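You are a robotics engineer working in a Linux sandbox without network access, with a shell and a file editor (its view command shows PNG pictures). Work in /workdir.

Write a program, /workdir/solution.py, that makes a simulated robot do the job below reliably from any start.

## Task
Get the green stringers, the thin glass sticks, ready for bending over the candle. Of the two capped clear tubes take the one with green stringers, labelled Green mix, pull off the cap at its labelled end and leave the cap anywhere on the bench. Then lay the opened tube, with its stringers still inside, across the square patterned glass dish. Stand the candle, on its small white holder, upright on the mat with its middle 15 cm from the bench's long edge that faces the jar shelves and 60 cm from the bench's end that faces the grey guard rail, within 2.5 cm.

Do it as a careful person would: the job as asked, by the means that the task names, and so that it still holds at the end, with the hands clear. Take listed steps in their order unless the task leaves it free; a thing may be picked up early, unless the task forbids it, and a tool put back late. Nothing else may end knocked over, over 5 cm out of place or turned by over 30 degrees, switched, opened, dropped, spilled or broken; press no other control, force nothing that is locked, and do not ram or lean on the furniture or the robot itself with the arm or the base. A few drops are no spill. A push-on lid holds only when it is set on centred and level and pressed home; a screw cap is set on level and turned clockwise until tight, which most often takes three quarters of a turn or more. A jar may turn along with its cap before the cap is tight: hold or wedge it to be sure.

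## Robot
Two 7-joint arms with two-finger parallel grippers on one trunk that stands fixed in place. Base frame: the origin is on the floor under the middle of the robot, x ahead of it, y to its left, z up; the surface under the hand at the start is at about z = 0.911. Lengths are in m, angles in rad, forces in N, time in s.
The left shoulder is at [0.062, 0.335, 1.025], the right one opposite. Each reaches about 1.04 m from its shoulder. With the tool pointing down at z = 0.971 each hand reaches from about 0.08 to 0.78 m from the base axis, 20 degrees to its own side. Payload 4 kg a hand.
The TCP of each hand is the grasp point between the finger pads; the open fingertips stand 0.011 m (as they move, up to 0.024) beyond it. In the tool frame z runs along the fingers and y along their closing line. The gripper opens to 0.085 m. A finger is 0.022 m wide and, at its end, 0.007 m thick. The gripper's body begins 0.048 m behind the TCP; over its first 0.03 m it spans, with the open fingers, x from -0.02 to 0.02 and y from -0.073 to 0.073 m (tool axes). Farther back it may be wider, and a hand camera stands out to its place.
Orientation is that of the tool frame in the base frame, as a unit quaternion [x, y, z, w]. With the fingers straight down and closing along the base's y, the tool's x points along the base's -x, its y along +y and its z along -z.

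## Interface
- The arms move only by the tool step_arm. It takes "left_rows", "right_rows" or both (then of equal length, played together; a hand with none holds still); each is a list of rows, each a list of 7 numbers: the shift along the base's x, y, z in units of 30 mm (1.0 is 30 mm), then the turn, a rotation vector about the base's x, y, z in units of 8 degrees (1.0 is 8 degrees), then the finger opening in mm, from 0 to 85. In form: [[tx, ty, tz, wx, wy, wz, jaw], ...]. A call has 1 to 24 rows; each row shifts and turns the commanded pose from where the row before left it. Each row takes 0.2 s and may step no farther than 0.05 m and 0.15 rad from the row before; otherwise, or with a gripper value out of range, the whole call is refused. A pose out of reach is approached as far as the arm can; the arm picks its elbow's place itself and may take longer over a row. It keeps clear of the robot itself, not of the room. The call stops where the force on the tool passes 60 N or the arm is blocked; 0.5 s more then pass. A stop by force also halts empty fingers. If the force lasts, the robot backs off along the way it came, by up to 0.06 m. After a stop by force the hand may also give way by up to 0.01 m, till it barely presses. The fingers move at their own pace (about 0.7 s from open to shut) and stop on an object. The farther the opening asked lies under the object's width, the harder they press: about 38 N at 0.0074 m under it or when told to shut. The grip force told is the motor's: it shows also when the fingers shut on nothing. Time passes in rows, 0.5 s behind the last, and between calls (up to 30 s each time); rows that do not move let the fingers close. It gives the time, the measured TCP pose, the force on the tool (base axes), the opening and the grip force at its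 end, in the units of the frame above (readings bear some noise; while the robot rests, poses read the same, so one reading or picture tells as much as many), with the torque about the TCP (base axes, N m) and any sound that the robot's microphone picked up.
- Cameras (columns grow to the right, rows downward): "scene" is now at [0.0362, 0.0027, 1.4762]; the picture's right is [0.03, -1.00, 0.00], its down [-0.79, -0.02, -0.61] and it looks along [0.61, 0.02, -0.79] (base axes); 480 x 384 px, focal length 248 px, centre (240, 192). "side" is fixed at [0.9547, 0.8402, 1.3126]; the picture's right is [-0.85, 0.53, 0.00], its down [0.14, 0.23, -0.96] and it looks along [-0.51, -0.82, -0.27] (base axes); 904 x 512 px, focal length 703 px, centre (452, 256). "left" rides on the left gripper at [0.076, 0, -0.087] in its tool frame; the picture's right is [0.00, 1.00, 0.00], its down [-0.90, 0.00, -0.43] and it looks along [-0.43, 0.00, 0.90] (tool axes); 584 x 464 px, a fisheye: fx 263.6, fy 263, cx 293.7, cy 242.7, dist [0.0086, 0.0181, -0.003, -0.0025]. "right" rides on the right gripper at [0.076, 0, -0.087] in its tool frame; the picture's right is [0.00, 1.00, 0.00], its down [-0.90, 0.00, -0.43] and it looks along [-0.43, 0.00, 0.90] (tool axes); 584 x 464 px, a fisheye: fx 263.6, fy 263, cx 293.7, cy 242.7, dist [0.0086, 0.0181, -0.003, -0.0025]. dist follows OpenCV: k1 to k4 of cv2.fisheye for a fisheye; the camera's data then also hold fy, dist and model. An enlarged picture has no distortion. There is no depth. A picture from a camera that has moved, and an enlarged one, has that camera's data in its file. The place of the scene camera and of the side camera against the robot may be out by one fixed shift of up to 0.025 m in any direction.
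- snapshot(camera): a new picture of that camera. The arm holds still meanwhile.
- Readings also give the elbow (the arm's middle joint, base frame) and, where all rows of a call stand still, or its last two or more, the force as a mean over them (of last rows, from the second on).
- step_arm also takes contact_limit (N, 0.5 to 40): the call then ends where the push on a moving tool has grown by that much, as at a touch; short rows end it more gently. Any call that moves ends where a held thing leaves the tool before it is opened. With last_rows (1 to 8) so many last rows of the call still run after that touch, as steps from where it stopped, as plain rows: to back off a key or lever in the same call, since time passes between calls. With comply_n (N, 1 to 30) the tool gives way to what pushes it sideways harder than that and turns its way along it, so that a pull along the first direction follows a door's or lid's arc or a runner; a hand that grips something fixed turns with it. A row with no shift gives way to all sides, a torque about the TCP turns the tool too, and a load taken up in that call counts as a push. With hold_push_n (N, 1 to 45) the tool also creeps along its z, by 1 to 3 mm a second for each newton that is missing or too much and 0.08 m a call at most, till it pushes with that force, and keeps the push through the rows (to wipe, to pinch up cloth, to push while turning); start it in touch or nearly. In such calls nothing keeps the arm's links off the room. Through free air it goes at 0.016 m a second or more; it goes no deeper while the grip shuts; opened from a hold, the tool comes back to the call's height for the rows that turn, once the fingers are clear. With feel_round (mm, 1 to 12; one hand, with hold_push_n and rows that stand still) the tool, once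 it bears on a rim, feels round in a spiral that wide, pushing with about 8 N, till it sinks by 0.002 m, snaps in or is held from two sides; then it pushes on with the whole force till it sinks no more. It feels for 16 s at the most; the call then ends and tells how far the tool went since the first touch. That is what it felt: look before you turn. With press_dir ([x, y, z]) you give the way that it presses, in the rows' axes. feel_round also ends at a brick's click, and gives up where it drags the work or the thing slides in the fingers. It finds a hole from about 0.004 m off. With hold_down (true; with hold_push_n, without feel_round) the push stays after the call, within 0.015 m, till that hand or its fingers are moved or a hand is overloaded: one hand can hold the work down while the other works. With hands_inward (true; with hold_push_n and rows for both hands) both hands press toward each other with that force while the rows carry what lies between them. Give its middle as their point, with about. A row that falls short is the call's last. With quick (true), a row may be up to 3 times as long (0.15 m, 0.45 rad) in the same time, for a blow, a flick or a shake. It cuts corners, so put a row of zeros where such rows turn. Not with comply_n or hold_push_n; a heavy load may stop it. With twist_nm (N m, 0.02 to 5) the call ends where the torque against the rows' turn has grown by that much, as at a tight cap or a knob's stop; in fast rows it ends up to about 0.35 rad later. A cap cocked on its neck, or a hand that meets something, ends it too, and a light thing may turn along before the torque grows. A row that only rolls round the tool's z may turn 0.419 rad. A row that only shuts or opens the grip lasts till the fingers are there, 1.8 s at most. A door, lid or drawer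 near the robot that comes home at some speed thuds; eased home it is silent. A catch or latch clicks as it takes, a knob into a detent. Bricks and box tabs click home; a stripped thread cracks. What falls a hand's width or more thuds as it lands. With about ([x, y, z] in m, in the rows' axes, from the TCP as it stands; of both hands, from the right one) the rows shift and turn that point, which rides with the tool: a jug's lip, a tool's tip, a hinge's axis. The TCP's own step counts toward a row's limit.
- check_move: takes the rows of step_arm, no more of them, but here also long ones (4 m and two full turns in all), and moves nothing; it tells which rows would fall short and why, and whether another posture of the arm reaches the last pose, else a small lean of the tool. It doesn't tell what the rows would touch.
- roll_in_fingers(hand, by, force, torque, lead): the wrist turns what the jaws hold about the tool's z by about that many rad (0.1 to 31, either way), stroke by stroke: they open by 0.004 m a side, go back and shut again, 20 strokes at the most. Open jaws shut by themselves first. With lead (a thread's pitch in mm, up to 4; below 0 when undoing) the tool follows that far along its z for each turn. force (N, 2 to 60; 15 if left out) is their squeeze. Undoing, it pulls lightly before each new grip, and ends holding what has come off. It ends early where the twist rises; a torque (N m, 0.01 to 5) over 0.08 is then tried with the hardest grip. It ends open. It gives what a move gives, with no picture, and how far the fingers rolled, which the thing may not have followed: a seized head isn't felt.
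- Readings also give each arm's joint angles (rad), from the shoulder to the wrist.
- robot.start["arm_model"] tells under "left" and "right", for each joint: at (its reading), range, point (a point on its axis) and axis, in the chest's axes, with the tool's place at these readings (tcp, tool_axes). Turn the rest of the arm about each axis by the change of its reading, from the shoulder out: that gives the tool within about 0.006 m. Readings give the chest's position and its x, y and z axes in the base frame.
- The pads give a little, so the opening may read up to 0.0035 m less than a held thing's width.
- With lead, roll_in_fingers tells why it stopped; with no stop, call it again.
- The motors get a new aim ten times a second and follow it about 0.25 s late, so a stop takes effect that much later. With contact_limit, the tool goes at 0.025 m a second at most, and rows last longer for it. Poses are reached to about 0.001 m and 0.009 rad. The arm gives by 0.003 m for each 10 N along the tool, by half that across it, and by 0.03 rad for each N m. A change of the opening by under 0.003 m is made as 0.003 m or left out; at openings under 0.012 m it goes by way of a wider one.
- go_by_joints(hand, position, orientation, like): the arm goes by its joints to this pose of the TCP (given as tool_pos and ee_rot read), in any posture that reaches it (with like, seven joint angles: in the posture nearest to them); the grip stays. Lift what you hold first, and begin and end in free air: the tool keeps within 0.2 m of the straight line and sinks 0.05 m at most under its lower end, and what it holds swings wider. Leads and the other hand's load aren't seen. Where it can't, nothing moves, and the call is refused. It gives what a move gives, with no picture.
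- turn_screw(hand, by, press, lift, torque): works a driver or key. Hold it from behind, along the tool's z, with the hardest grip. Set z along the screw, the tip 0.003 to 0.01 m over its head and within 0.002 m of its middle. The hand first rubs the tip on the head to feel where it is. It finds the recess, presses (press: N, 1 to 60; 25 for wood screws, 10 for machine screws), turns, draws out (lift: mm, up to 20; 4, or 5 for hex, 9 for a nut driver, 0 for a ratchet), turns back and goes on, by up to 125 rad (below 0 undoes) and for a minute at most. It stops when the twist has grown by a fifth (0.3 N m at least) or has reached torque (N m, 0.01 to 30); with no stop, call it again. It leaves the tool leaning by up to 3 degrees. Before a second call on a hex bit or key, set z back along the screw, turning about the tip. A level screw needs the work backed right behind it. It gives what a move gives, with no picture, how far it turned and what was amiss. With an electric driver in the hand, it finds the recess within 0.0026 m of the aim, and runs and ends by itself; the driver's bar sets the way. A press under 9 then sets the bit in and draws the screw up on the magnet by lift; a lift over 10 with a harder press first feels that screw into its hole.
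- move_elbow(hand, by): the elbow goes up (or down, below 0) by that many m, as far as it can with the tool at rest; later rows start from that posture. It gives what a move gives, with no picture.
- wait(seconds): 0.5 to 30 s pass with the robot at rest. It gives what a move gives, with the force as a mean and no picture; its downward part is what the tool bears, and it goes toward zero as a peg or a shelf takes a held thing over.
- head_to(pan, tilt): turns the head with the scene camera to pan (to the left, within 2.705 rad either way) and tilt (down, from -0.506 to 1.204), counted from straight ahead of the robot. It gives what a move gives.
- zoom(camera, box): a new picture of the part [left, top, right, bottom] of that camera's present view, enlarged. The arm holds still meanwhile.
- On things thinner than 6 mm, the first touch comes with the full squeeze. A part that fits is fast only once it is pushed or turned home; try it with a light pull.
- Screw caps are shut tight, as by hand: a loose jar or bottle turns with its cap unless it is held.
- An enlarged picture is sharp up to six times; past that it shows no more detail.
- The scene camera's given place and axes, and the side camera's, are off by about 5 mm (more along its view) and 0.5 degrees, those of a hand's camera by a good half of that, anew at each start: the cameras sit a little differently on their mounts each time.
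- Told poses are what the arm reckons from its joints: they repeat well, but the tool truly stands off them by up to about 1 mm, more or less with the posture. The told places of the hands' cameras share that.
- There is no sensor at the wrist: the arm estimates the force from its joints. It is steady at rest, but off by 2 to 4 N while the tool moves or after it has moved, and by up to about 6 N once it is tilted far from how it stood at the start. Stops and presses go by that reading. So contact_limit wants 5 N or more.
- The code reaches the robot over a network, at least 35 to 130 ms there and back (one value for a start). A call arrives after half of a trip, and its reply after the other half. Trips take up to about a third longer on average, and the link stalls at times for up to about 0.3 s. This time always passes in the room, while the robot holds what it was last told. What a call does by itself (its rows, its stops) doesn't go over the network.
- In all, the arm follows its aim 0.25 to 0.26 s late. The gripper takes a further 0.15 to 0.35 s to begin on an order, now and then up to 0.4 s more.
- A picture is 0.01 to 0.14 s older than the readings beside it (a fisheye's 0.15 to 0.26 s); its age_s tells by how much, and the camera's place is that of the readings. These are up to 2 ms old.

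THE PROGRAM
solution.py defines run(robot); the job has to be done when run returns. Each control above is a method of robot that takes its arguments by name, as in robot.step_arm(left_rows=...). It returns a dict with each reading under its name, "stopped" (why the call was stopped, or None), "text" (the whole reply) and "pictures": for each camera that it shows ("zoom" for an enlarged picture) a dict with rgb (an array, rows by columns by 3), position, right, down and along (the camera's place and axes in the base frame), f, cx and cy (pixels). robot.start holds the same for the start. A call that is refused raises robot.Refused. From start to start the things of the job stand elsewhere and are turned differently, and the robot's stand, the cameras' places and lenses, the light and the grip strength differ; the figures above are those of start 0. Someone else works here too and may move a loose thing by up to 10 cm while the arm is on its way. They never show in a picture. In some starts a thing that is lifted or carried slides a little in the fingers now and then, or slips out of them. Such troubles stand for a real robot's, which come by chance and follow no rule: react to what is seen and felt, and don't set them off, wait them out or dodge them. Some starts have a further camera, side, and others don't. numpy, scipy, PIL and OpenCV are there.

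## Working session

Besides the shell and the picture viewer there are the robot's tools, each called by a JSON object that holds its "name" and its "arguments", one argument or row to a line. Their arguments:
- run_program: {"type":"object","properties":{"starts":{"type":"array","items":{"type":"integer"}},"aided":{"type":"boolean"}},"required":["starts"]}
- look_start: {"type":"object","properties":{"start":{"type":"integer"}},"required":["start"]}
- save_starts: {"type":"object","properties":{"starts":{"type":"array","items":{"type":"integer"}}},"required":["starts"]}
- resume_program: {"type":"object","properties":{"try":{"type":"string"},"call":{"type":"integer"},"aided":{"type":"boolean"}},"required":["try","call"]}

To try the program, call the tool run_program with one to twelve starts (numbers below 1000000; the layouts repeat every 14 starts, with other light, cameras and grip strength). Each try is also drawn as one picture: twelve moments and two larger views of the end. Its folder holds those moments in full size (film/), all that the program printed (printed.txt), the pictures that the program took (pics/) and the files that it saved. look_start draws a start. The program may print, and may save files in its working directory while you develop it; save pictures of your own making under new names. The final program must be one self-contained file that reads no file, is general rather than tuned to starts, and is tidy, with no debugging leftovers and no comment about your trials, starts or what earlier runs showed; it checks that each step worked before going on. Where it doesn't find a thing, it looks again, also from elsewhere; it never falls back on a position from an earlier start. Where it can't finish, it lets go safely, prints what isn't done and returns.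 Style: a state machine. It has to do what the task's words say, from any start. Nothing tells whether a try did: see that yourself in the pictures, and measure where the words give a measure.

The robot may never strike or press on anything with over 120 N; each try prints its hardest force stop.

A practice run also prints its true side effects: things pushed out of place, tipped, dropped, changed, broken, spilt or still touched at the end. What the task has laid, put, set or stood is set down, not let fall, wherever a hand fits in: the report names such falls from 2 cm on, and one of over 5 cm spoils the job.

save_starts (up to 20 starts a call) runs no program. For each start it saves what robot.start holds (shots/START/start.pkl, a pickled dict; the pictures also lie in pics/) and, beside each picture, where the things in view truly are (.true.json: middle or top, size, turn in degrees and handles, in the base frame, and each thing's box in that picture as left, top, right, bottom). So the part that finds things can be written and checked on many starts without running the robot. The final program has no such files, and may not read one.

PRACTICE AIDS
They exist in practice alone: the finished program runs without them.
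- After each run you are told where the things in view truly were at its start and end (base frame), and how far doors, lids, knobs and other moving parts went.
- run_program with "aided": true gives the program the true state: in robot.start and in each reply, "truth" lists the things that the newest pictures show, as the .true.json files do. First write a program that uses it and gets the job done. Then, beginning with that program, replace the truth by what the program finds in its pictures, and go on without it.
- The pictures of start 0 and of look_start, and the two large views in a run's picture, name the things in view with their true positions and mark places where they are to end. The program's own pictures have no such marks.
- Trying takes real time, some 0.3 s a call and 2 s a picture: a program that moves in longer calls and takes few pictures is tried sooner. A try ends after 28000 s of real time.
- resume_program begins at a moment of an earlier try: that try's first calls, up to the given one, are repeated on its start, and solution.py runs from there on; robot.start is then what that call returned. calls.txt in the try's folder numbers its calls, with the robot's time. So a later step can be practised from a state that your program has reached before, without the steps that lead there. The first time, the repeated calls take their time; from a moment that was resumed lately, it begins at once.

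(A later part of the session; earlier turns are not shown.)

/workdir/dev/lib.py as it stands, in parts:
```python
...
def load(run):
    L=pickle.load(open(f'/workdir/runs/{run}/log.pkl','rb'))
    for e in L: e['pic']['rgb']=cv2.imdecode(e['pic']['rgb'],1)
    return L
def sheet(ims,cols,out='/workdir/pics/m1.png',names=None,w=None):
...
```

```bash
cd /workdir && cat src/40_job.py; cat build.sh; cat dev/harness.py
```

```text
# ---------------------------------------------------------------- the job

WORK_MIDDLE, WORK_REACH = np.array([0.52, 0.0]), np.array([0.32, 0.62])
NEARBY = np.array([0.14, 0.14])


def tube_grip(lean):
    """Where the tube's axis lies in the tool frame, so that the fingertips just clear what it lies on."""
    return np.array([0, 0, 0.024 - (0.009 - 0.011 * np.sin(lean)) / np.cos(lean)])


def tube_in_tool(hold):
    """The middle and the axis of the held tube in the tool frame."""
    axis = flat(hold[..., 2])[..., [0, 2, 1]]
    return hold[..., 1:2] * UP - hold[..., :1] * axis, axis


class Job:
    """A state machine: each state is a method that checks its own outcome and returns the next state."""

    def __init__(self, robot):
        self.robot, self.hands, self.setbacks = robot, [], 0
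        self.left, self.right = Hand(robot, "left", self.hands), Hand(robot, "right", self.hands)
        self.corner = self.dish = self.candle = self.tube = self.other_tube = None
        self.bench_views = []
        self.hold = None                         # how far from its middle, how deep and at what lean the tube is held
        self.cap_pulled = self.opened = self.laid = self.stood = False

    def run(self):
        state = self.survey
        for _ in range(MOST_STEPS):
            try:
                state = state()
            except (Setback, self.robot.Refused) as trouble:
                print(f"{state.__name__}: {trouble}")
                state = self.recover
                self.setbacks += 1
            if state is None or self.setbacks > MOST_SETBACKS:
                break
        self.finish()

    # ------------------------------------------------------------ states

    def survey(self):
        """Looks over the bench with both hands, and picks the first step that is still open."""
        views = []
        for turn in range(2):
            views += self.look_round(self.right, turn) + self.look_round(self.left, turn)
            if self.corner is None:
                self.corner, self.bench_views = find_corner(views), views[:]
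            self.dish = find_dish(views, WORK_MIDDLE, WORK_REACH)
            self.candle = find_candle(views, WORK_MIDDLE, WORK_REACH)
            self.tube, self.other_tube = find_tubes(views, WORK_MIDDLE, WORK_REACH)
            missing = [name for name in ("corner", "dish", "candle", "tube") if getattr(self, name) is None]
            if not missing:
                break
        else:
            raise Setback("not found: " + ", ".join(missing))
        self.laid = self.opened and self.lies_on_dish(self.tube)
        self.stood = np.linalg.norm((self.candle - self.goal())[:2]) < 0.015
        return self.take_tube if not self.laid else self.take_candle if not self.stood else None

    def take_tube(self):
        hand = self.left
        hand.jaw = 40.0
        along, lean = self.choose_tube_grip()

        def over(tube, up, aside=0.0, back=0.0):
            point = tube[:3] + (along - back) * axis_of(tube) + aside * flat(tube[3] + np.pi / 2) + up * UP
            return pose_at(point, tube_grip(lean), hand.unwound(tube[3], tube), lean + tube[4])

        inward = np.sign((hand.shoulder - self.tube[:3]) @ flat(self.tube[3] + np.pi / 2))
        hand.move(over(self.tube, 0.18, 0.08 * inward, 0.08))
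        views = [hand.look()]
        tube, self.other_tube = find_tubes(views, self.tube[:2] + BAND_AT * axis_of(self.tube)[:2], NEARBY)
        if tube is None or np.linalg.norm((tube - self.tube)[:2]) > 0.025:
            raise Setback("the tube no longer lies where it was seen")
        hand.move(over(tube, 0.1))
        views.append(hand.look())
        tube, score = fit_tube(TUBE, tube, views, 0.01)
        if score < 0.5:
            raise Setback("the tube no longer lies as it was seen")
        if tube[2] < BENCH + 0.017:
            tube[2], tube[4] = BENCH + 0.01, 0
        else:
            tube[2] -= 0.003
        hand.jaw = 23.0
        hand.move(over(tube, 0.03))
        view = hand.look()
        tube, score = fit_tube(TUBE, tube, [view], 0)
        if score < 0.5 or not holds_green(tube, view):
            raise Setback("the green tube is not under the fingers")

        nudge = self.nudge_needed(tube, along)
        hand.move(over(tube, 0.02), pace=SLOW)
        if nudge:
            # Only the thin fingertips fit between the two tubes: they roll the green one clear first.
            hand.feel(over(tube, 0.01))
            tube = tube + [*(nudge * flat(tube[3] + np.pi / 2)), -nudge / TUBE_END, 0]
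            hand.play([over(tube, 0.01)], CREEP)
        if hand.feel(over(tube, 0)):
            hand.play([shifted(hand.aim, 0.001 * UP)], CREEP)
        if not 0.013 < hand.grip(0) < 0.0185:
            hand.grip(26)
            raise Setback("the fingers did not close on the tube")
        self.hold = np.array([along, tube_grip(lean)[2], lean])
        self.hold[:2] = self.hold_of(BAND.fit(self.held_tube(), [0.005, 0.005, 0.003, 0.05, 0], [hand.look()],
                                              (0.005, 0.003)))[:2]
        hand.move(self.holding(self.tube_state(), CARRY), pace=0.01)
        return self.lay_tube if self.opened else self.present_tube

    def present_tube(self):
        """Brings the labelled end to where the right hand can work on it, well inside the bench."""
        def best_state(routes):
            states = routes.STATES
            axes = flat(states[..., 2])
            caps = states * [1, 1, 0] + CARRY * UP + CAP_AT * axes
            heading = states[..., 2] + np.pi
            suits = ((abs(states[..., 2] + radians(85)) < radians(20))
                     & (self.from_corner(caps) > [0.14, 0.23]).all(-1)
                     & (self.right.stretch(caps, heading, CAP_LEAN) > 0.42)
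                     & (self.right.stretch(caps + 0.1 * axes, heading, CAP_LEAN) < 0.68)
                     & (distance_to_line(self.candle, caps, axes, 0, 0.3) > 0.16))
            cost = routes.costs + (0.1 * routes.price + 999 * ~suits).ravel()
            return states.reshape(-1, 3)[cost.argmin()]

        self.carry(best_state)
        return self.pull_cap

    def pull_cap(self):
        hand, tube = self.right, self.check_hold()

        def at_cap(out, aside=0.0, up=0.0):
            point = tube[:3] + (CAP_AT + out) * axis_of(tube) + aside * flat(tube[3] + np.pi / 2) + up * UP
            return pose_at(point, CAP_GRIP, wrap(tube[3] + np.pi), CAP_LEAN - tube[4])

        hand.jaw, views = 40.0, []
        for pose in (at_cap(0.035, -0.06, 0.07), at_cap(0.03, 0, 0.01)):
            hand.move(pose)
            views.append(hand.look())
        tube, score = fit_tube(LABEL, tube, views, 0.004)
        if score < 0.45:
            raise Setback("the right hand does not see the label")
        hand.move(at_cap(0.02), at_cap(0), pace=0.008)
        width = hand.grip(0)
        if not 0.018 < width < 0.023:
            hand.grip(40)
            self.opened = self.cap_pulled and 0.013 < width < 0.018
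            raise Setback("the tube's end is bare already" if self.opened else "the fingers missed the cap")
        self.cap_pulled, before = True, self.hold[0]
        if hand.play([at_cap(0.03)], CREEP):
            raise Setback("the pull on the cap was stopped")
        hand.move(at_cap(0.045), pace=0.005)
        self.check_hold()
        if not hand.holds() or abs(self.hold[0] - before) > 0.025:
            raise Setback("the cap did not come away in the fingers")
        self.opened = True
        return self.put_cap

    def put_cap(self):
        """Sets the cap down on its flat end, so that it cannot roll."""
        hand, tube = self.right, self.held_tube()
        end, heading = tube[:3] + TUBE_END * axis_of(tube), hand.aim[3]
        spot = find_bare_spot(
            self.bench_views, (end + 0.1 * axis_of(tube)) * [1, 1, 0] + BENCH * UP,
            lambda spots: ((spots - end) @ axis_of(tube) > 0.09) & (self.from_corner(spots) > 0.1).all(-1))

        def over_spot(up, turned=1.0):
            return pose_at(spot + up * UP, CAP_GRIP, heading - turned * radians(85), CAP_LEAN - turned * np.pi / 2)

        hand.move(over_spot(0.045, 0.2), over_spot(0.03, 0.35), over_spot(0.027, 0.7), over_spot(0.024), pace=SLOW)
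        if not hand.feel(over_spot(0)):
            raise Setback("the cap did not meet the bench")
        hand.grip(32)
        hand.move(shifted(hand.aim, 0.09 * UP), self.lookouts(hand, 0)[-1])
        return self.lay_tube

    def lay_tube(self):
        hand = self.left
        self.carry(self.state_over_dish)
        dish = find_dish([hand.look()], self.dish, NEARBY)
        if dish is None:
            raise Setback("the dish is not under the tube")
        self.dish, state = dish, self.tube_state()
        target = np.array([*dish[:2], state[2] + wrap(4 * (dish[3] - state[2])) / 4])
        if np.linalg.norm((target - state) * [1, 1, 0.15]) > 0.015:
            return self.lay_tube
        self.check_hold()
        rest = BENCH + DISH_RIM + TUBE_RADIUS
        hand.move(self.holding(target, rest + 0.012), pace=0.008)
        if not hand.feel(self.holding(target, rest - 0.007)):
            raise Setback("the tube did not meet the dish")
        hand.grip(26)
        hand.move(shifted(hand.aim, 0.03 * UP), pace=0.01)
        hand.move(shifted(hand.aim, 0.07 * UP))
        self.tube, score = fit_tube(TUBE, np.array([*target[:2], rest, target[2], 0]), [hand.look()], 0.002)
        if score < 0.45 or not self.lies_on_dish(self.tube):
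            raise Setback("the tube does not lie where it was put")
        self.laid = True
        hand.move(shifted(hand.aim, (HIGH - hand.aim[2]) * UP))
        hand.swing(self.lookouts(hand, 0)[-1])
        return self.take_candle

    def take_candle(self):
        """Takes the candle low on its shaft from the side, so that the hand stays away from the flame."""
        hand = self.right
        hand.jaw = 50.0

        def beside(foot, back, up, aside=0.0):
            point = foot + (CANDLE_HELD_AT + up) * UP - back * flat(heading) + aside * flat(heading + np.pi / 2)
            return pose_at(point, CANDLE_GRIP, heading, CANDLE_LEAN)

        for heading in radians([85, 100, 70, 115, 55, 40]):
            if hand.reaches(beside(self.candle, 0.2, 0.14, -0.05), beside(self.candle, 0, 0),
                            beside(self.goal(), 0, 0), beside(self.goal(), 0.14, 0.09)):
                break
        else:
            raise Setback("the candle is out of reach")
        views = []
        for pose in (beside(self.candle, 0.2, 0.14, -0.05), beside(self.candle, 0.14, 0.09)):
            hand.move(pose)
            views.append(hand.look())
        candle = find_candle(views, self.candle, NEARBY)
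        if candle is None or np.linalg.norm(candle - self.candle) > 0.025:
            raise Setback("the candle no longer stands where it was seen")
        hand.move(beside(candle, 0.06, 0.01))
        self.candle = find_candle([views[1], hand.look()], candle, NEARBY / 5)
        if self.candle is None:
            raise Setback("the candle is not in front of the fingers")
        hand.move(beside(self.candle, 0.03, 0), beside(self.candle, 0, 0), pace=0.01)
        if not 0.014 < hand.grip(0) < 0.023:
            hand.grip(50)
            raise Setback("the fingers did not close on the candle")
        return self.stand_candle

    def stand_candle(self):
        hand, goal = self.right, self.goal()
        way = np.linspace(self.candle, goal, 20)
        crossing = ((abs((way - self.dish[:3]) @ flat(self.dish[3] + np.array([0, np.pi / 2])).T)
                     < DISH_HALF + 0.022).all(1).any()
                    or any(distance_to_line(way, tube[:3], axis_of(tube), -TUBE_END, TUBE_END).min() < 0.035
                           for tube in (self.tube, self.other_tube) if tube is not None))
        lift = (0.035 if crossing else 0.008) * UP
        there = shifted(hand.aim, (goal - self.candle) * [1, 1, 0])
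        hand.move(shifted(hand.aim, lift), pace=0.005)
        hand.move(shifted(there, lift), pace=0.01)
        if not hand.feel(shifted(there, -0.007 * UP)):
            raise Setback("the candle did not meet the mat")
        hand.grip(50)
        hand.move(shifted(hand.aim, -0.06 * flat(there[3]) + 0.01 * UP), pace=0.012)
        hand.back_off()
        return self.survey

    def recover(self):
        """Frees the hands for a new survey. A tube that is still held is kept, unless setbacks keep coming."""
        self.let_go(self.right, set_down=self.opened)
        if self.left.holds() and self.setbacks % 3:
            self.right.swing(self.lookouts(self.right, 0)[-1])
            return self.lay_tube if self.opened else self.present_tube
        self.let_go(self.left, set_down=True)
        return self.survey

    def finish(self):
        for hand in (self.right, self.left):
            try:
                self.let_go(hand, set_down=self.opened or hand is self.left)
            except self.robot.Refused as trouble:
                print(f"the {hand.side} hand could not let go: {trouble}")
        steps = {"pulling off the cap": self.opened, "laying the tube across the dish": self.laid,
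                 "standing the candle at its place": self.stood}
        undone = [step for step, done in steps.items() if not done]
        print("Not done: " + "; ".join(undone) + "." if undone else "The job is done.")

    # ------------------------------------------------------------ looking

    def lookouts(self, hand, turn):
        return [np.array([x, y, z, *radians(angles)]) for x, y, z, *angles in LOOKOUTS[hand.side][turn]]

    def look_round(self, hand, turn):
        """Views from those lookouts that the other hand leaves free."""
        other = self.left if hand is self.right else self.right
        hand.jaw, views = 85.0, []
        for pose in self.lookouts(hand, turn):
            if np.linalg.norm((pose[:3] - other.position)[:2]) > 0.25:
                (hand.move if views else hand.swing)(pose)
                views.append(hand.look())
        return views

    def watch_candle(self):
        """The waiting right hand follows the candle if someone has moved it."""
        view = self.right.look()
        feet = [foot for foot, _ in candles_in(view, self.candle, NEARBY)]
        if feet and np.linalg.norm(feet - self.candle, axis=1).min() > 0.02:
            candle = find_candle([view] + self.look_round(self.right, 1), self.candle, NEARBY)
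            self.candle = self.candle if candle is None else candle

    def from_corner(self, points):
        """Distances from the bench's near edge and from its right end."""
        return (points - self.corner[:3]) @ flat(self.corner[3] + np.array([0, np.pi / 2])).T

    def goal(self):
        return self.corner[:3] + GOAL_FROM_EDGE * flat(self.corner[3]) + GOAL_FROM_END * flat(self.corner[3] + np.pi / 2)

    def lies_on_dish(self, tube):
        off = tube[:3] - self.dish[:3]
        return abs(off @ flat(tube[3])) < 0.04 and abs(off @ flat(tube[3] + np.pi / 2)) < 0.025

    # ------------------------------------------------------------ handling the tube

    def choose_tube_grip(self):
        """A place along the tube, near its middle but clear of the candle, and a lean that reaches it."""
        hand, axis = self.left, axis_of(self.tube)
        for along in (0, -0.03, 0.03, -0.06, -0.09):
            point = self.tube[:3] + along * axis
            for lean in radians([20, 28, 35, 10, 0]):
                if (distance_to_line(self.candle, point, axis, -0.04, 0.08) > 0.085
                        and hand.stretch(point + 0.115 * UP, self.tube[3], lean) < 0.728
                        and hand.stretch(point, self.tube[3], lean) > 0.27):
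                    return along, lean
        raise Setback("the tube cannot be reached safely")

    def nudge_needed(self, tube, along):
        """How far to its left the tube has to roll for a finger to fit in beside the other tube."""
        other, point = self.other_tube, tube[:3] + along * axis_of(tube)
        if other is None or abs(np.sin(other[3] - tube[3])) > 0.3 or tube[2] > BENCH + 0.02:
            return 0
        gap = distance_to_line(point, other[:3], flat(other[3]), -TUBE_END, TUBE_END)
        return max(0.038 - gap, 0) * np.sign((point - other[:3]) @ flat(other[3] + np.pi / 2)
                                             * np.cos(other[3] - tube[3]))

    def held_tube(self, change=0.0):
        """The place of the held tube, or its places after changes of the hold."""
        hand, (middle, axis) = self.left, tube_in_tool(self.hold + change)
        axis = hand.turn.apply(axis)
        heading = hand.aim[3] + wrap(np.arctan2(axis[..., 1], axis[..., 0]) - hand.aim[3])
        return np.stack([*hand.to_base(middle).T, heading, np.arcsin(axis[..., 2])], axis=-1)

    def hold_of(self, tube):
        middle, axis = self.left.to_tool(tube[:3]), self.left.turn.inv().apply(axis_of(tube))
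        along = -middle[0] / axis[0]
        return np.array([along, middle[2] + along * axis[2], np.arctan2(axis[2], axis[0])])

    def tube_state(self):
        return self.held_tube()[[0, 1, 3]]

    def holding(self, state, height):
        """The left hand's pose that holds the tube level at a state (x, y, heading)."""
        return pose_at(np.array([*state[:2], height]), tube_in_tool(self.hold)[0], state[2], self.hold[2])

    def check_hold(self):
        """Measures how far the tube has slid and tilted in the fingers; returns its place."""
        views = [self.left.look()]
        if not self.left.holds():
            raise Setback("the tube has left the fingers")
        changes = grid(np.linspace(-0.05, 0.05, 51), [0], radians(np.linspace(-15, 15, 31))).reshape(-1, 3)
        places = self.held_tube(changes)
        scores = BAND.score(places, views, 0.002) - np.linalg.norm(changes * [2, 0, 0.4], axis=1)
        tube = BAND.fit(places[scores.argmax()], [0.005, 0.005, 0, 0.05, 0.1], views, (0.005, 0.003))
        if BAND.score(tube, views, 0.003) > 0.5:
            self.hold = np.where([True, False, True], self.hold_of(tube), self.hold)
        return self.held_tube()

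    def room(self, states):
        """How far the carried tube and the left hand are from the candle and from the limits of bench and arm."""
        hand, pose = self.left, self.holding(np.zeros(3), 0)
        middles, headings = states * [1, 1, 0] + CARRY * UP, states[..., 2]
        axes = flat(headings)
        tools = middles + pose[0] * axes + pose[2] * UP
        stretch = hand.stretch(tools, headings, pose[4])
        return np.min([distance_to_line(self.candle, middles, axes, -TUBE_END, TUBE_END) - 0.04,
                       distance_to_line(self.candle, tools, axes, -0.04, 0.08) - 0.085,
                       distance_to_line(hand.shoulder, middles, axes, -TUBE_END, TUBE_END) - 0.065,
                       middles[..., 0] - TUBE_END * abs(axes[..., 0]) - 0.07,
                       self.from_corner(middles)[..., 0] - 0.05,
                       2 * (0.725 - stretch), 2 * (stretch - 0.265),
                       0.15 * (radians(150) - abs(headings - hand.azimuth(tools)))], axis=0)

    def state_over_dish(self, routes):
        """Along the middle line of the dish that is easiest to get to and leaves the candle's place free."""
        headings = wrap(self.dish[3]) + radians(np.arange(-270, 271, 90))
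        states = np.column_stack([np.tile(self.dish[:2], (len(headings), 1)), headings])
        room = np.minimum(self.room(states), distance_to_line(
            self.goal(), self.dish[:3], flat(headings), -TUBE_END, TUBE_END) - 0.05)
        cost = [routes.costs[routes.nearest(state)] for state in states] + 40 * np.clip(0.04 - room, 0, None)
        if room.max() < 0:
            raise Setback("there is no room for the tube on the dish")
        return states[np.where(room < 0, np.inf, cost).argmin()]

    def carry(self, choose_end):
        """Carries the tube low over the bench and round the candle; after each leg both are looked at again."""
        for _ in range(10):
            self.check_hold()
            self.watch_candle()
            routes = Routes(self.tube_state(), self.room)
            way = routes.to(choose_end(routes))
            count = len(way) if len(way) < 14 else 9
            self.left.move(*(self.holding(state, CARRY) for state in way[:count]), pace=SLOW)
            if count == len(way):
                return
        raise Setback("the tube does not get to the end of its way")

    def let_go(self, hand, set_down):
        """Opens a hand, after lowering what it carries onto the bench, and draws it back."""
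        if hand.holds() and set_down:
            hand.feel(shifted(hand.aim, (BENCH - hand.aim[2]) * UP))
        if hand.holds():
            hand.grip(hand.width * 1000 + 12)
        hand.back_off()


def run(robot):
    Job(robot).run()
#!/bin/sh
cd /workdir
cat src/10_head.py src/20_vision.py src/30_motion.py src/40_job.py > solution.py
[ "$1" = dev ] && cat dev/harness.py >> solution.py
python3 -m py_compile solution.py && wc -l solution.py


import pickle, time, traceback
LOG = []
CALLS = []
STATE = [""]
_look = Hand.look
class _Spy:
    def __init__(self, robot): self.r, self.last = robot, None
    def __getattr__(self, name):
        f = getattr(self.r, name)
        if name in ("start", "Refused"): return f
        def g(**k):
            r = f(**k)
            if name == "snapshot": self.last = r
            CALLS.append(dict(name=name, state=STATE[0], args=k, reply={a: b for a, b in r.items() if a not in ("pictures", "truth")} if isinstance(r, dict) else r))
            return r
        return g
def _logged(self):
    view = _look(self); x = self.robot.last
    p = dict(x["pictures"][self.side]); p["rgb"] = cv2.imencode(".png", p["rgb"])[1]
    T = [t for t in x.get("truth") or [] if "section" not in t["name"]]
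    LOG.append(dict(tag=STATE[0], side=self.side, pic=p, pos=self.position, quat=self.turn.as_quat(), width=self.width,
                    joints=self.joints, truth=T, seat=self.camera.seat, axes=self.camera.axes))
    return view
Hand.look = _logged
TRACE = []
def _wrap(name):
    f = getattr(Job, name)
    def g(self):
        STATE[0] = name
        try: return f(self)
        finally:
            TRACE.append(dict(state=name, pics=len(LOG), joints=(self.left.joints, self.right.joints),
                              **{k: getattr(self, k) for k in ("corner", "dish", "candle", "tube", "other_tube", "hold")}))
    g.__name__ = name; setattr(Job, name, g)
for _n in "survey take_tube present_tube pull_cap put_cap lay_tube take_candle stand_candle recover".split(): _wrap(_n)
NOTES = []
def _note(owner, name, show):
    f = getattr(owner, name) if not isinstance(owner, dict) else owner[name]
    def g(*a, **k):
        r = f(*a, **k); NOTES.append((STATE[0], len(LOG), name, show(r, a))); return r
    owner.__setitem__(name, g) if isinstance(owner, dict) else setattr(owner, name, g)
_note(Hand, "feel", lambda r, a: (r, np.round(a[0].position - a[1][:3], 4).tolist()))
_note(Hand, "move", lambda r, a: (round(1000 * float(np.linalg.norm(a[0].position - a[0].aim[:3])), 1), round(float((a[0].turn * a[0].aim_turn.inv()).magnitude()), 3)))
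_note(Job, "watch_candle", lambda r, a: np.round(a[0].candle, 3).tolist())
_note(Hand, "grip", lambda r, a: r)
_note(Job, "check_hold", lambda r, a: (np.round(a[0].hold[:2] * 1000, 1).tolist(), round(float(np.degrees(a[0].hold[2])), 1), np.round(r, 3).tolist()))
_note(Job, "nudge_needed", lambda r, a: float(r))
_note(globals(), "find_bare_spot", lambda r, a: r.tolist())
def run(robot):
    try: Job(_Spy(robot)).run()
    except Exception: traceback.print_exc()
    finally:
        pickle.dump(LOG, open("log.pkl", "wb")); pickle.dump((TRACE, NOTES), open("trace.pkl", "wb")); pickle.dump(CALLS, open("calls.pkl", "wb"))
        print(" ".join(t["state"] for t in TRACE))
```

```bash
cd /workdir && ls runs | tail -20; cat dev/lib.py dev/v.py dev/tr.py dev/cl.py; python3 dev/tr.py runs/015_start29 | tail -40
```

```text
010_start7
011_start0
011_start3
012_start10
012_start3
012_start8
012_start9
013_start1
013_start11
013_start12
013_start13
013_start17
013_start8
014_start0
015_start102
015_start11
015_start117
015_start13
015_start22
015_start29
import pickle, numpy as np, cv2
from PIL import Image, ImageDraw
def load(run):
    L=pickle.load(open(f'/workdir/runs/{run}/log.pkl','rb'))
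    for e in L: e['pic']['rgb']=cv2.imdecode(e['pic']['rgb'],1)
    return L
def sheet(ims,cols,out='/workdir/pics/m1.png',names=None,w=None):
    if w: ims=[cv2.resize(i,(w,int(i.shape[0]*w/i.shape[1])),interpolation=cv2.INTER_AREA) for i in ims]
    W=max(i.shape[1] for i in ims);H=max(i.shape[0] for i in ims)
    M=Image.new('RGB',(W*cols,H*((len(ims)+cols-1)//cols))); d=ImageDraw.Draw(M)
    for k,i in enumerate(ims):
        M.paste(Image.fromarray(np.clip(i,0,255).astype(np.uint8)),(k%cols*W,k//cols*H))
        if names: d.text((k%cols*W+3,k//cols*H+3),str(names[k]),fill=(255,255,0))
    M.save(out)
import sys,time,glob; sys.path.insert(0,'/workdir/dev')
from lib import *
exec(open('/workdir/src/10_head.py').read()); exec(open('/workdir/src/20_vision.py').read())
np.set_printoptions(precision=2,suppress=True,linewidth=170)
def toolview(s,side,p=None):
    q=s['pictures'][side]; R=Rotation.from_quat(s[side+'_ee_rot'])
    return View(p or q,R.inv().apply(q['position']-np.array(s[side+'_tool_pos'])),R.inv().apply([q['right'],q['down'],q['along']]))
def rgb(view): return np.nan_to_num(np.exp(view.colours)-16).clip(0,255).astype('u1')
def draw(view,outline,place,im=None,k=1,col=(255,0,255)):
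    if im is None: im=cv2.resize(rgb(view),None,fx=k,fy=k,interpolation=cv2.INTER_CUBIC)
    m,h,_=outline.placed(place,view)
    for a,b in zip(view.project(m-0.8*h),view.project(m+0.8*h)):
        if abs(a).max()<2000 and abs(b).max()<2000: cv2.line(im,tuple((((a+.5)*k-.5)*16).astype(int)),tuple((((b+.5)*k-.5)*16).astype(int)),col,1,cv2.LINE_AA,4)
    return im

def cams(n):
    s=pickle.load(open(f'/workdir/shots/{n}/start.pkl','rb')); out={}
    for side in('left','right'):
        R=Rotation.from_quat(s[side+'_ee_rot']); o=np.array(s[side+'_tool_pos']); p=s['pictures'][side]
        out[side]=(Camera(p,o,R),R.inv().apply(p['position']-o))
    return out
def views(run):
    C=cams(run.split('start')[1]); L=[e for e in load(run) if e['tag']!='fingers']
    for e in L:
        c,seat=C[e['side']]; p=e['pic']
        R=Rotation.from_matrix(np.array([p['right'],p['down'],p['along']]).T@c.axes)
        e['turn']=Rotation.from_quat(e['quat']); e['view']=c.view(p,e['pos'],e['turn'],e['width'])
    return L
RUNS=['009_start2']+[f'010_start{i}' for i in (1,3,4,5,6,7)]
def true(L,name,k=0):
    return [t for e in L[k:] for t in e['truth'] if t['name']==name][0]
def nviews(run):
    L=load(run)
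    for e in L:
        c=Camera.__new__(Camera); c.seat,c.axes=e['seat'],e['axes']
        e['turn']=Rotation.from_quat(e['quat']); e['view']=c.view(e['pic'],e['pos'],e['turn'],e['width'])
    return L
def true_tube(e,near):
    t=min([t for t in e['truth'] if t['name']=='stringer tube'],key=lambda t:np.linalg.norm(np.array(t['centre'])-near))
    return t
def pool(sel=lambda e:True):
    for e in pickle.load(open('/workdir/dev/pool.pkl','rb')):
        if not sel(e): continue
        e['pic']['rgb']=cv2.imdecode(e['pic']['rgb'],1)
        c=Camera.__new__(Camera); c.seat,c.axes=e['seat'],e['axes']
        e['turn']=Rotation.from_quat(e['quat']); e['view']=c.view(e['pic'],e['pos'],e['turn'],e['width'])
        yield e
import pickle,sys,numpy as np
np.set_printoptions(precision=3,suppress=True,linewidth=200)
T,N=pickle.load(open(f'/workdir/runs/{sys.argv[1]}/trace.pkl','rb'))
for t in T:
    print(t['state'],t['pics'],*(f"{k}={t[k]}" for k in ('corner','dish','candle','tube') if t['state']=='survey'))
for n in N:
    if n[2]!='move' or n[3][0]>2.5 or n[3][1]>0.02: print(n)
import pickle,sys,numpy as np
np.set_printoptions(precision=4,suppress=True,linewidth=200)
C=pickle.load(open(f'/workdir/runs/{sys.argv[1]}/calls.pkl','rb'))
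a,b=(int(sys.argv[2]),int(sys.argv[3])) if len(sys.argv)>3 else (0,999)
for k,c in enumerate(C,1):
    r=c['reply']
    if not a<=k<=b or c['name'] in('snapshot','wait','check_move'): continue
    s='left' if 'left_rows' in c['args'] or c['args'].get('hand')=='left' else 'right'
    print(k,c['state'],c['name'][:4],s[0],len(c['args'].get(s+'_rows',[])),'CL' if 'contact_limit' in c['args'] else '',np.array(r[s+'_tool_pos']),np.array(r[s+'_wrist_force']),r[s+'_grip_width'],(r['stopped'] or '')[:90])Traceback (most recent call last):
  File "/workdir/dev/tr.py", line 3, in <module>
    T,N=pickle.load(open(f'/workdir/runs/{sys.argv[1]}/trace.pkl','rb'))
                    ~~~~^^^^^^^^^^^^^^^^^^^^^^^^^^^^^^^^^^^^^^^^^^^^^^^
FileNotFoundError: [Errno 2] No such file or directory: '/workdir/runs/runs/015_start29/trace.pkl'
```

```bash
cd /workdir && python3 dev/tr.py 015_start29 | tail -22; python3 dev/cl.py 015_start29 95 140; ls runs/015_start29 runs/015_start29/film; cat runs/015_start29/printed.txt; python3 - <<'E'
import sys; sys.path.insert(0,'dev')
from lib import *
L=load('015_start29')
for k,e in enumerate(L): 
    print(k,e['tag'],e['side'],[ (t['name'],np.round(t['centre'],4).tolist()) for t in e['truth'] if t['name'] in('candle','kiln post')])
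print([t for t in L[-8]['truth'] if t['name'] in('candle','kiln post')])
E
```

```text
('take_tube', 8, 'grip', 0.016)
('present_tube', 10, 'check_hold', ([0.7, 18.0], 20.2, [0.513, -0.213, 0.961, -0.425, -0.008]))
('present_tube', 11, 'watch_candle', [0.525, 0.055, 0.91])
('pull_cap', 12, 'check_hold', ([0.5, 18.0], 20.4, [0.421, -0.12, 0.961, -1.218, -0.011]))
('pull_cap', 14, 'grip', 0.0198)
('pull_cap', 15, 'check_hold', ([0.4, 18.0], 21.3, [0.421, -0.12, 0.961, -1.217, -0.021]))
('put_cap', 15, 'find_bare_spot', [0.546192502547801, -0.4263377667946312, 0.911])
('put_cap', 15, 'feel', (True, [0.0003, -0.0007, 0.009]))
('put_cap', 15, 'grip', 0.0315)
('lay_tube', 16, 'check_hold', ([0.4, 18.0], 21.3, [0.421, -0.12, 0.961, -1.217, -0.021]))
('lay_tube', 17, 'watch_candle', [0.525, 0.055, 0.91])
('lay_tube', 18, 'check_hold', ([0.5, 18.0], 21.2, [0.381, 0.061, 0.961, -1.394, -0.002]))
('lay_tube', 19, 'watch_candle', [0.525, 0.055, 0.91])
('lay_tube', 20, 'check_hold', ([0.4, 18.0], 21.4, [0.38, 0.24, 0.961, -1.394, -0.005]))
('lay_tube', 21, 'watch_candle', [0.525, 0.055, 0.91])
('lay_tube', 23, 'check_hold', ([0.5, 18.0], 21.3, [0.479, 0.308, 0.961, 0.202, 0.003]))
('lay_tube', 23, 'feel', (True, [0.0005, 0.0006, 0.0087]))
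('lay_tube', 23, 'grip', 0.0258)
('take_candle', 27, 'grip', 0.0171)
('stand_candle', 27, 'feel', (False, [-0.0003, 0.0003, 0.0004]))
('recover', 27, 'feel', (True, [-0.0004, -0.0002, 0.0249]))
('recover', 27, 'grip', 0.0296)
96 take_candle step r 3  [ 0.5168 -0.0202  0.9658] [-0.4 -1.   0.9] 0.0498 
99 take_candle step r 7  [0.5233 0.0409 0.9546] [-0.3 -1.5 -0.8] 0.0498 
100 take_candle step r 1  [0.5221 0.042  0.9551] [-0.5 -1.3 -1.2] 0.0171 
101 stand_candle step r 2  [0.5221 0.0413 0.9627] [ 0.1 -1.  -2.4] 0.0171 
102 stand_candle step r 11  [0.4229 0.0149 0.9634] [-1.3 -0.7 -0.5] 0.0171 
103 stand_candle step r 7 CL [0.4225 0.0151 0.9485] [-0.7 -0.3  0.6] 0.0171 
104 recover step r 15 CL [0.4224 0.0146 0.9359] [-0.2  0.3  0.7] 0.0171 stopped in row 7 (right hand): the force on the tool changed by as much as was asked; the 
105 recover step r 1  [0.4224 0.0147 0.9359] [-0.2  0.7  0.2] 0.0296 
106 recover step r 13  [ 0.4165 -0.0482  1.1212] [ 1.4  0.8 -1.6] 0.0296 
107 survey go_b r 0  [ 0.4003 -0.3301  1.1797] [ 0.4 -0.2 -1.5] 0.0296 
108 survey step r 1  [ 0.4    -0.3299  1.1802] [ 0.2 -2.2 -2.5] 0.0851 
111 survey step r 4  [ 0.5204 -0.2995  1.2003] [ 0.   0.4 -0.9] 0.0851 
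114 survey step r 10  [ 0.5795 -0.5006  1.1805] [ 2.4  1.3 -0.1] 0.0851 
117 survey go_b l 0  [0.4202 0.2698 1.19  ] [-0.6  1.8  0.6] 0.0258 
118 survey step l 1  [0.4203 0.2695 1.1902] [-1.1  1.3  0.4] 0.0851 
121 survey step l 11  [0.5003 0.4805 1.1802] [ 0.3  0.1 -0.2] 0.0851 
124 survey go_b r 0  [ 0.4994 -0.1993  1.2102] [ 1.5  0.7 -1.5] 0.0851 
125 survey step r 1  [ 0.5013 -0.201   1.2101] [ 0.9  0.9 -1. ] 0.0851 
128 survey step r 9  [ 0.3815 -0.5203  1.1996] [-0.5 -1.8 -0.9] 0.0851 
131 survey step r 6  [ 0.5814 -0.5001  1.1792] [-0.2 -0.3  0.1] 0.0851 
134 survey go_b l 0  [0.53   0.2996 1.1998] [-0.9 -0.1  0.7] 0.0851 
135 survey step l 1  [0.5299 0.3    1.2001] [-0.6 -0.5  0.4] 0.0851 
138 survey step l 6  [0.3798 0.1603 1.2203] [0.2 0.6 1.5] 0.0851 
runs/015_start29:
calls.pkl
calls.txt
film
film.png
log.pkl
pics
printed.txt
solution.py
trace.pkl

runs/015_start29/film:
00_0s.png
01_26s.png
02_43s.png
03_60s.png
04_81s.png
05_95s.png
06_113s.png
07_127s.png
08_154s.png
09_187s.png
10_218s.png
11_268s.png
stand_candle: the candle did not meet the mat
survey: not found: candle
The job is done.
survey take_tube present_tube pull_cap put_cap lay_tube take_candle stand_candle recover survey recover survey
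0 survey right [('kiln post', [0.524, 0.05, 0.92]), ('candle', [0.524, 0.052, 0.968])]
1 survey right [('kiln post', [0.524, 0.05, 0.92]), ('candle', [0.524, 0.052, 0.968])]
2 survey right [('kiln post', [0.524, 0.05, 0.92]), ('candle', [0.524, 0.052, 0.968])]
3 survey left [('kiln post', [0.524, 0.05, 0.92]), ('candle', [0.524, 0.052, 0.968])]
4 survey left [('kiln post', [0.524, 0.05, 0.92])]
5 take_tube left [('kiln post', [0.524, 0.05, 0.92])]
6 take_tube left [('kiln post', [0.524, 0.05, 0.92])]
7 take_tube left [('kiln post', [0.524, 0.05, 0.92])]
8 take_tube left [('kiln post', [0.524, 0.05, 0.92])]
9 present_tube left [('kiln post', [0.524, 0.05, 0.92])]
10 present_tube right [('kiln post', [0.524, 0.05, 0.92])]
11 pull_cap left [('kiln post', [0.524, 0.05, 0.92])]
12 pull_cap right [('kiln post', [0.524, 0.05, 0.92])]
13 pull_cap right [('kiln post', [0.524, 0.05, 0.92])]
14 pull_cap left [('kiln post', [0.524, 0.05, 0.92])]
15 lay_tube left [('kiln post', [0.524, 0.05, 0.92])]
16 lay_tube right [('kiln post', [0.524, 0.05, 0.92])]
17 lay_tube left [('kiln post', [0.524, 0.05, 0.92]), ('candle', [0.524, 0.052, 0.968])]
18 lay_tube right [('kiln post', [0.524, 0.05, 0.92]), ('candle', [0.524, 0.052, 0.968])]
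19 lay_tube left [('kiln post', [0.524, 0.05, 0.92]), ('candle', [0.524, 0.052, 0.968])]
20 lay_tube right [('kiln post', [0.524, 0.05, 0.92]), ('candle', [0.524, 0.052, 0.968])]
21 lay_tube left [('kiln post', [0.524, 0.05, 0.92]), ('candle', [0.524, 0.052, 0.968])]
22 lay_tube left [('kiln post', [0.524, 0.05, 0.92]), ('candle', [0.524, 0.052, 0.968])]
23 lay_tube left [('kiln post', [0.524, 0.05, 0.92]), ('candle', [0.524, 0.052, 0.968])]
24 take_candle right [('kiln post', [0.524, 0.05, 0.92])]
25 take_candle right [('kiln post', [0.524, 0.05, 0.92])]
26 take_candle right [('kiln post', [0.524, 0.05, 0.92]), ('candle', [0.524, 0.052, 0.968])]
27 survey right [('kiln post', [0.524, 0.05, 0.92])]
28 survey right [('kiln post', [0.524, 0.05, 0.92])]
29 survey right [('kiln post', [0.524, 0.05, 0.92])]
30 survey left [('kiln post', [0.524, 0.05, 0.92]), ('candle', [0.423, 0.026, 0.949])]
31 survey left [('kiln post', [0.524, 0.05, 0.92])]
32 survey right [('kiln post', [0.524, 0.05, 0.92]), ('candle', [0.423, 0.026, 0.949])]
33 survey right [('kiln post', [0.524, 0.05, 0.92])]
34 survey right [('kiln post', [0.524, 0.05, 0.92])]
35 survey left [('kiln post', [0.524, 0.05, 0.92])]
36 survey left [('kiln post', [0.524, 0.05, 0.92]), ('candle', [0.423, 0.026, 0.949])]
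37 survey left [('kiln post', [0.524, 0.05, 0.92])]
38 survey right [('kiln post', [0.524, 0.05, 0.92])]
39 survey right [('kiln post', [0.524, 0.05, 0.92])]
40 survey right [('kiln post', [0.524, 0.05, 0.92])]
41 survey left [('kiln post', [0.524, 0.05, 0.92]), ('candle', [0.423, 0.026, 0.949])]
42 survey left [('kiln post', [0.524, 0.05, 0.92])]
[{'name': 'kiln post', 'centre': [0.524, 0.05, 0.92], 'size': [0.028, 0.028, 0.019], 'yaw': 87.0, 'tilt': 0, 'foot_top_z': [0.911, 0.93]}]
```

```bash
cd /workdir && python3 - <<'E'
import sys; sys.path.insert(0,'dev')
from lib import *
ims=[];names=[]
for r in ('015_start29','015_start22','015_start117'):
    L=load(r)
    ks=[k for k,e in enumerate(L) if e['tag']=='take_candle'][:3]
    for k in ks:
        ims.append(L[k]['pic']['rgb']); names.append(f'{r} {k}')
sheet(ims,3,names=names)
E
for r in runs/01[1-5]*; do python3 - $r <<'E'
import sys,pickle,numpy as np,os
sys.path.insert(0,'/workdir/dev')
r=sys.argv[1]
try:
    L=pickle.load(open(r+'/log.pkl','rb'))
except Exception as x: print(r,x); sys.exit()
f=lambda n:[t for e in L for t in e['truth'] if t['name']==n]
p,c=f('kiln post'),f('candle')
if p and c: print(r,p[0]['centre'],p[-1]['centre'],p[-1]['yaw'],'|',c[0]['centre'],c[-1]['centre'],c[-1]['size'],c[-1].get('tilt'))
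E
done
```

```text
runs/011_start0 [0.524, 0.05, 0.92] [0.424, 0.025, 0.92] 87.0 | [0.524, 0.052, 0.968] [0.424, 0.027, 0.968] [0.021, 0.017, 0.076] 0
runs/011_start3 [0.474, 0.05, 0.92] [0.375, 0.024, 0.92] 87.0 | [0.474, 0.052, 0.968] [0.375, 0.026, 0.968] [0.021, 0.017, 0.076] 0
runs/012_start10 [0.524, 0.05, 0.92] [0.422, 0.023, 0.92] 87.0 | [0.524, 0.052, 0.968] [0.422, 0.025, 0.968] [0.021, 0.017, 0.076] 0
runs/012_start3 [0.474, 0.05, 0.92] [0.373, 0.024, 0.92] 87.0 | [0.474, 0.052, 0.968] [0.373, 0.025, 0.968] [0.021, 0.017, 0.076] 0
runs/012_start8 [0.524, 0.0, 0.92] [0.524, 0.0, 0.92] 87.0 | [0.524, 0.002, 0.968] [0.524, 0.002, 0.968] [0.021, 0.017, 0.076] 0
runs/012_start9 [0.474, 0.0, 0.92] [0.373, -0.026, 0.92] 87.0 | [0.474, 0.002, 0.968] [0.474, 0.002, 0.968] [0.021, 0.017, 0.076] 0
runs/013_start1 [0.524, 0.05, 0.92] [0.424, 0.024, 0.92] 87.0 | [0.524, 0.052, 0.968] [0.424, 0.025, 0.968] [0.021, 0.017, 0.076] 0
runs/013_start11 [0.474, 0.05, 0.92] [0.474, 0.05, 0.92] 87.0 | [0.474, 0.052, 0.968] [0.474, 0.052, 0.968] [0.021, 0.017, 0.076] 0
runs/013_start12 [0.474, 0.0, 0.92] [0.371, -0.023, 0.92] 87.0 | [0.474, 0.002, 0.968] [0.474, 0.002, 0.968] [0.021, 0.017, 0.076] 0
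runs/013_start13 [0.474, 0.05, 0.92] [0.474, 0.05, 0.92] 87.0 | [0.474, 0.052, 0.968] [0.474, 0.052, 0.968] [0.021, 0.017, 0.076] 0
runs/013_start17 [0.474, 0.05, 0.92] [0.374, 0.025, 0.92] 86.0 | [0.474, 0.052, 0.968] [0.374, 0.026, 0.968] [0.021, 0.017, 0.076] 0
runs/013_start8 [0.524, 0.0, 0.92] [0.425, -0.027, 0.92] 87.0 | [0.524, 0.002, 0.968] [0.425, -0.025, 0.968] [0.021, 0.017, 0.076] 0
runs/014_start0 [Errno 2] No such file or directory: 'runs/014_start0/log.pkl'
runs/015_start102 [0.524, 0.05, 0.92] [0.424, 0.026, 0.92] 87.0 | [0.524, 0.052, 0.968] [0.423, 0.028, 0.968] [0.021, 0.017, 0.076] 0
runs/015_start11 [0.474, 0.05, 0.92] [0.371, 0.028, 0.92] 87.0 | [0.474, 0.052, 0.968] [0.371, 0.03, 0.968] [0.021, 0.017, 0.076] 0
runs/015_start117 [0.474, 0.05, 0.92] [0.372, 0.029, 0.92] 81.0 | [0.474, 0.052, 0.968] [0.371, 0.03, 0.968] [0.021, 0.017, 0.076] 0
runs/015_start13 [0.474, 0.05, 0.92] [0.373, 0.022, 0.92] 87.0 | [0.474, 0.052, 0.968] [0.373, 0.024, 0.968] [0.021, 0.017, 0.076] 0
runs/015_start22 [0.524, 0.0, 0.92] [0.421, -0.025, 0.92] 87.0 | [0.524, 0.002, 0.968] [0.421, -0.024, 0.968] [0.021, 0.017, 0.076] 0
runs/015_start29 [0.524, 0.05, 0.92] [0.524, 0.05, 0.92] 87.0 | [0.524, 0.052, 0.968] [0.423, 0.026, 0.949] [0.021, 0.017, 0.076] 0
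```

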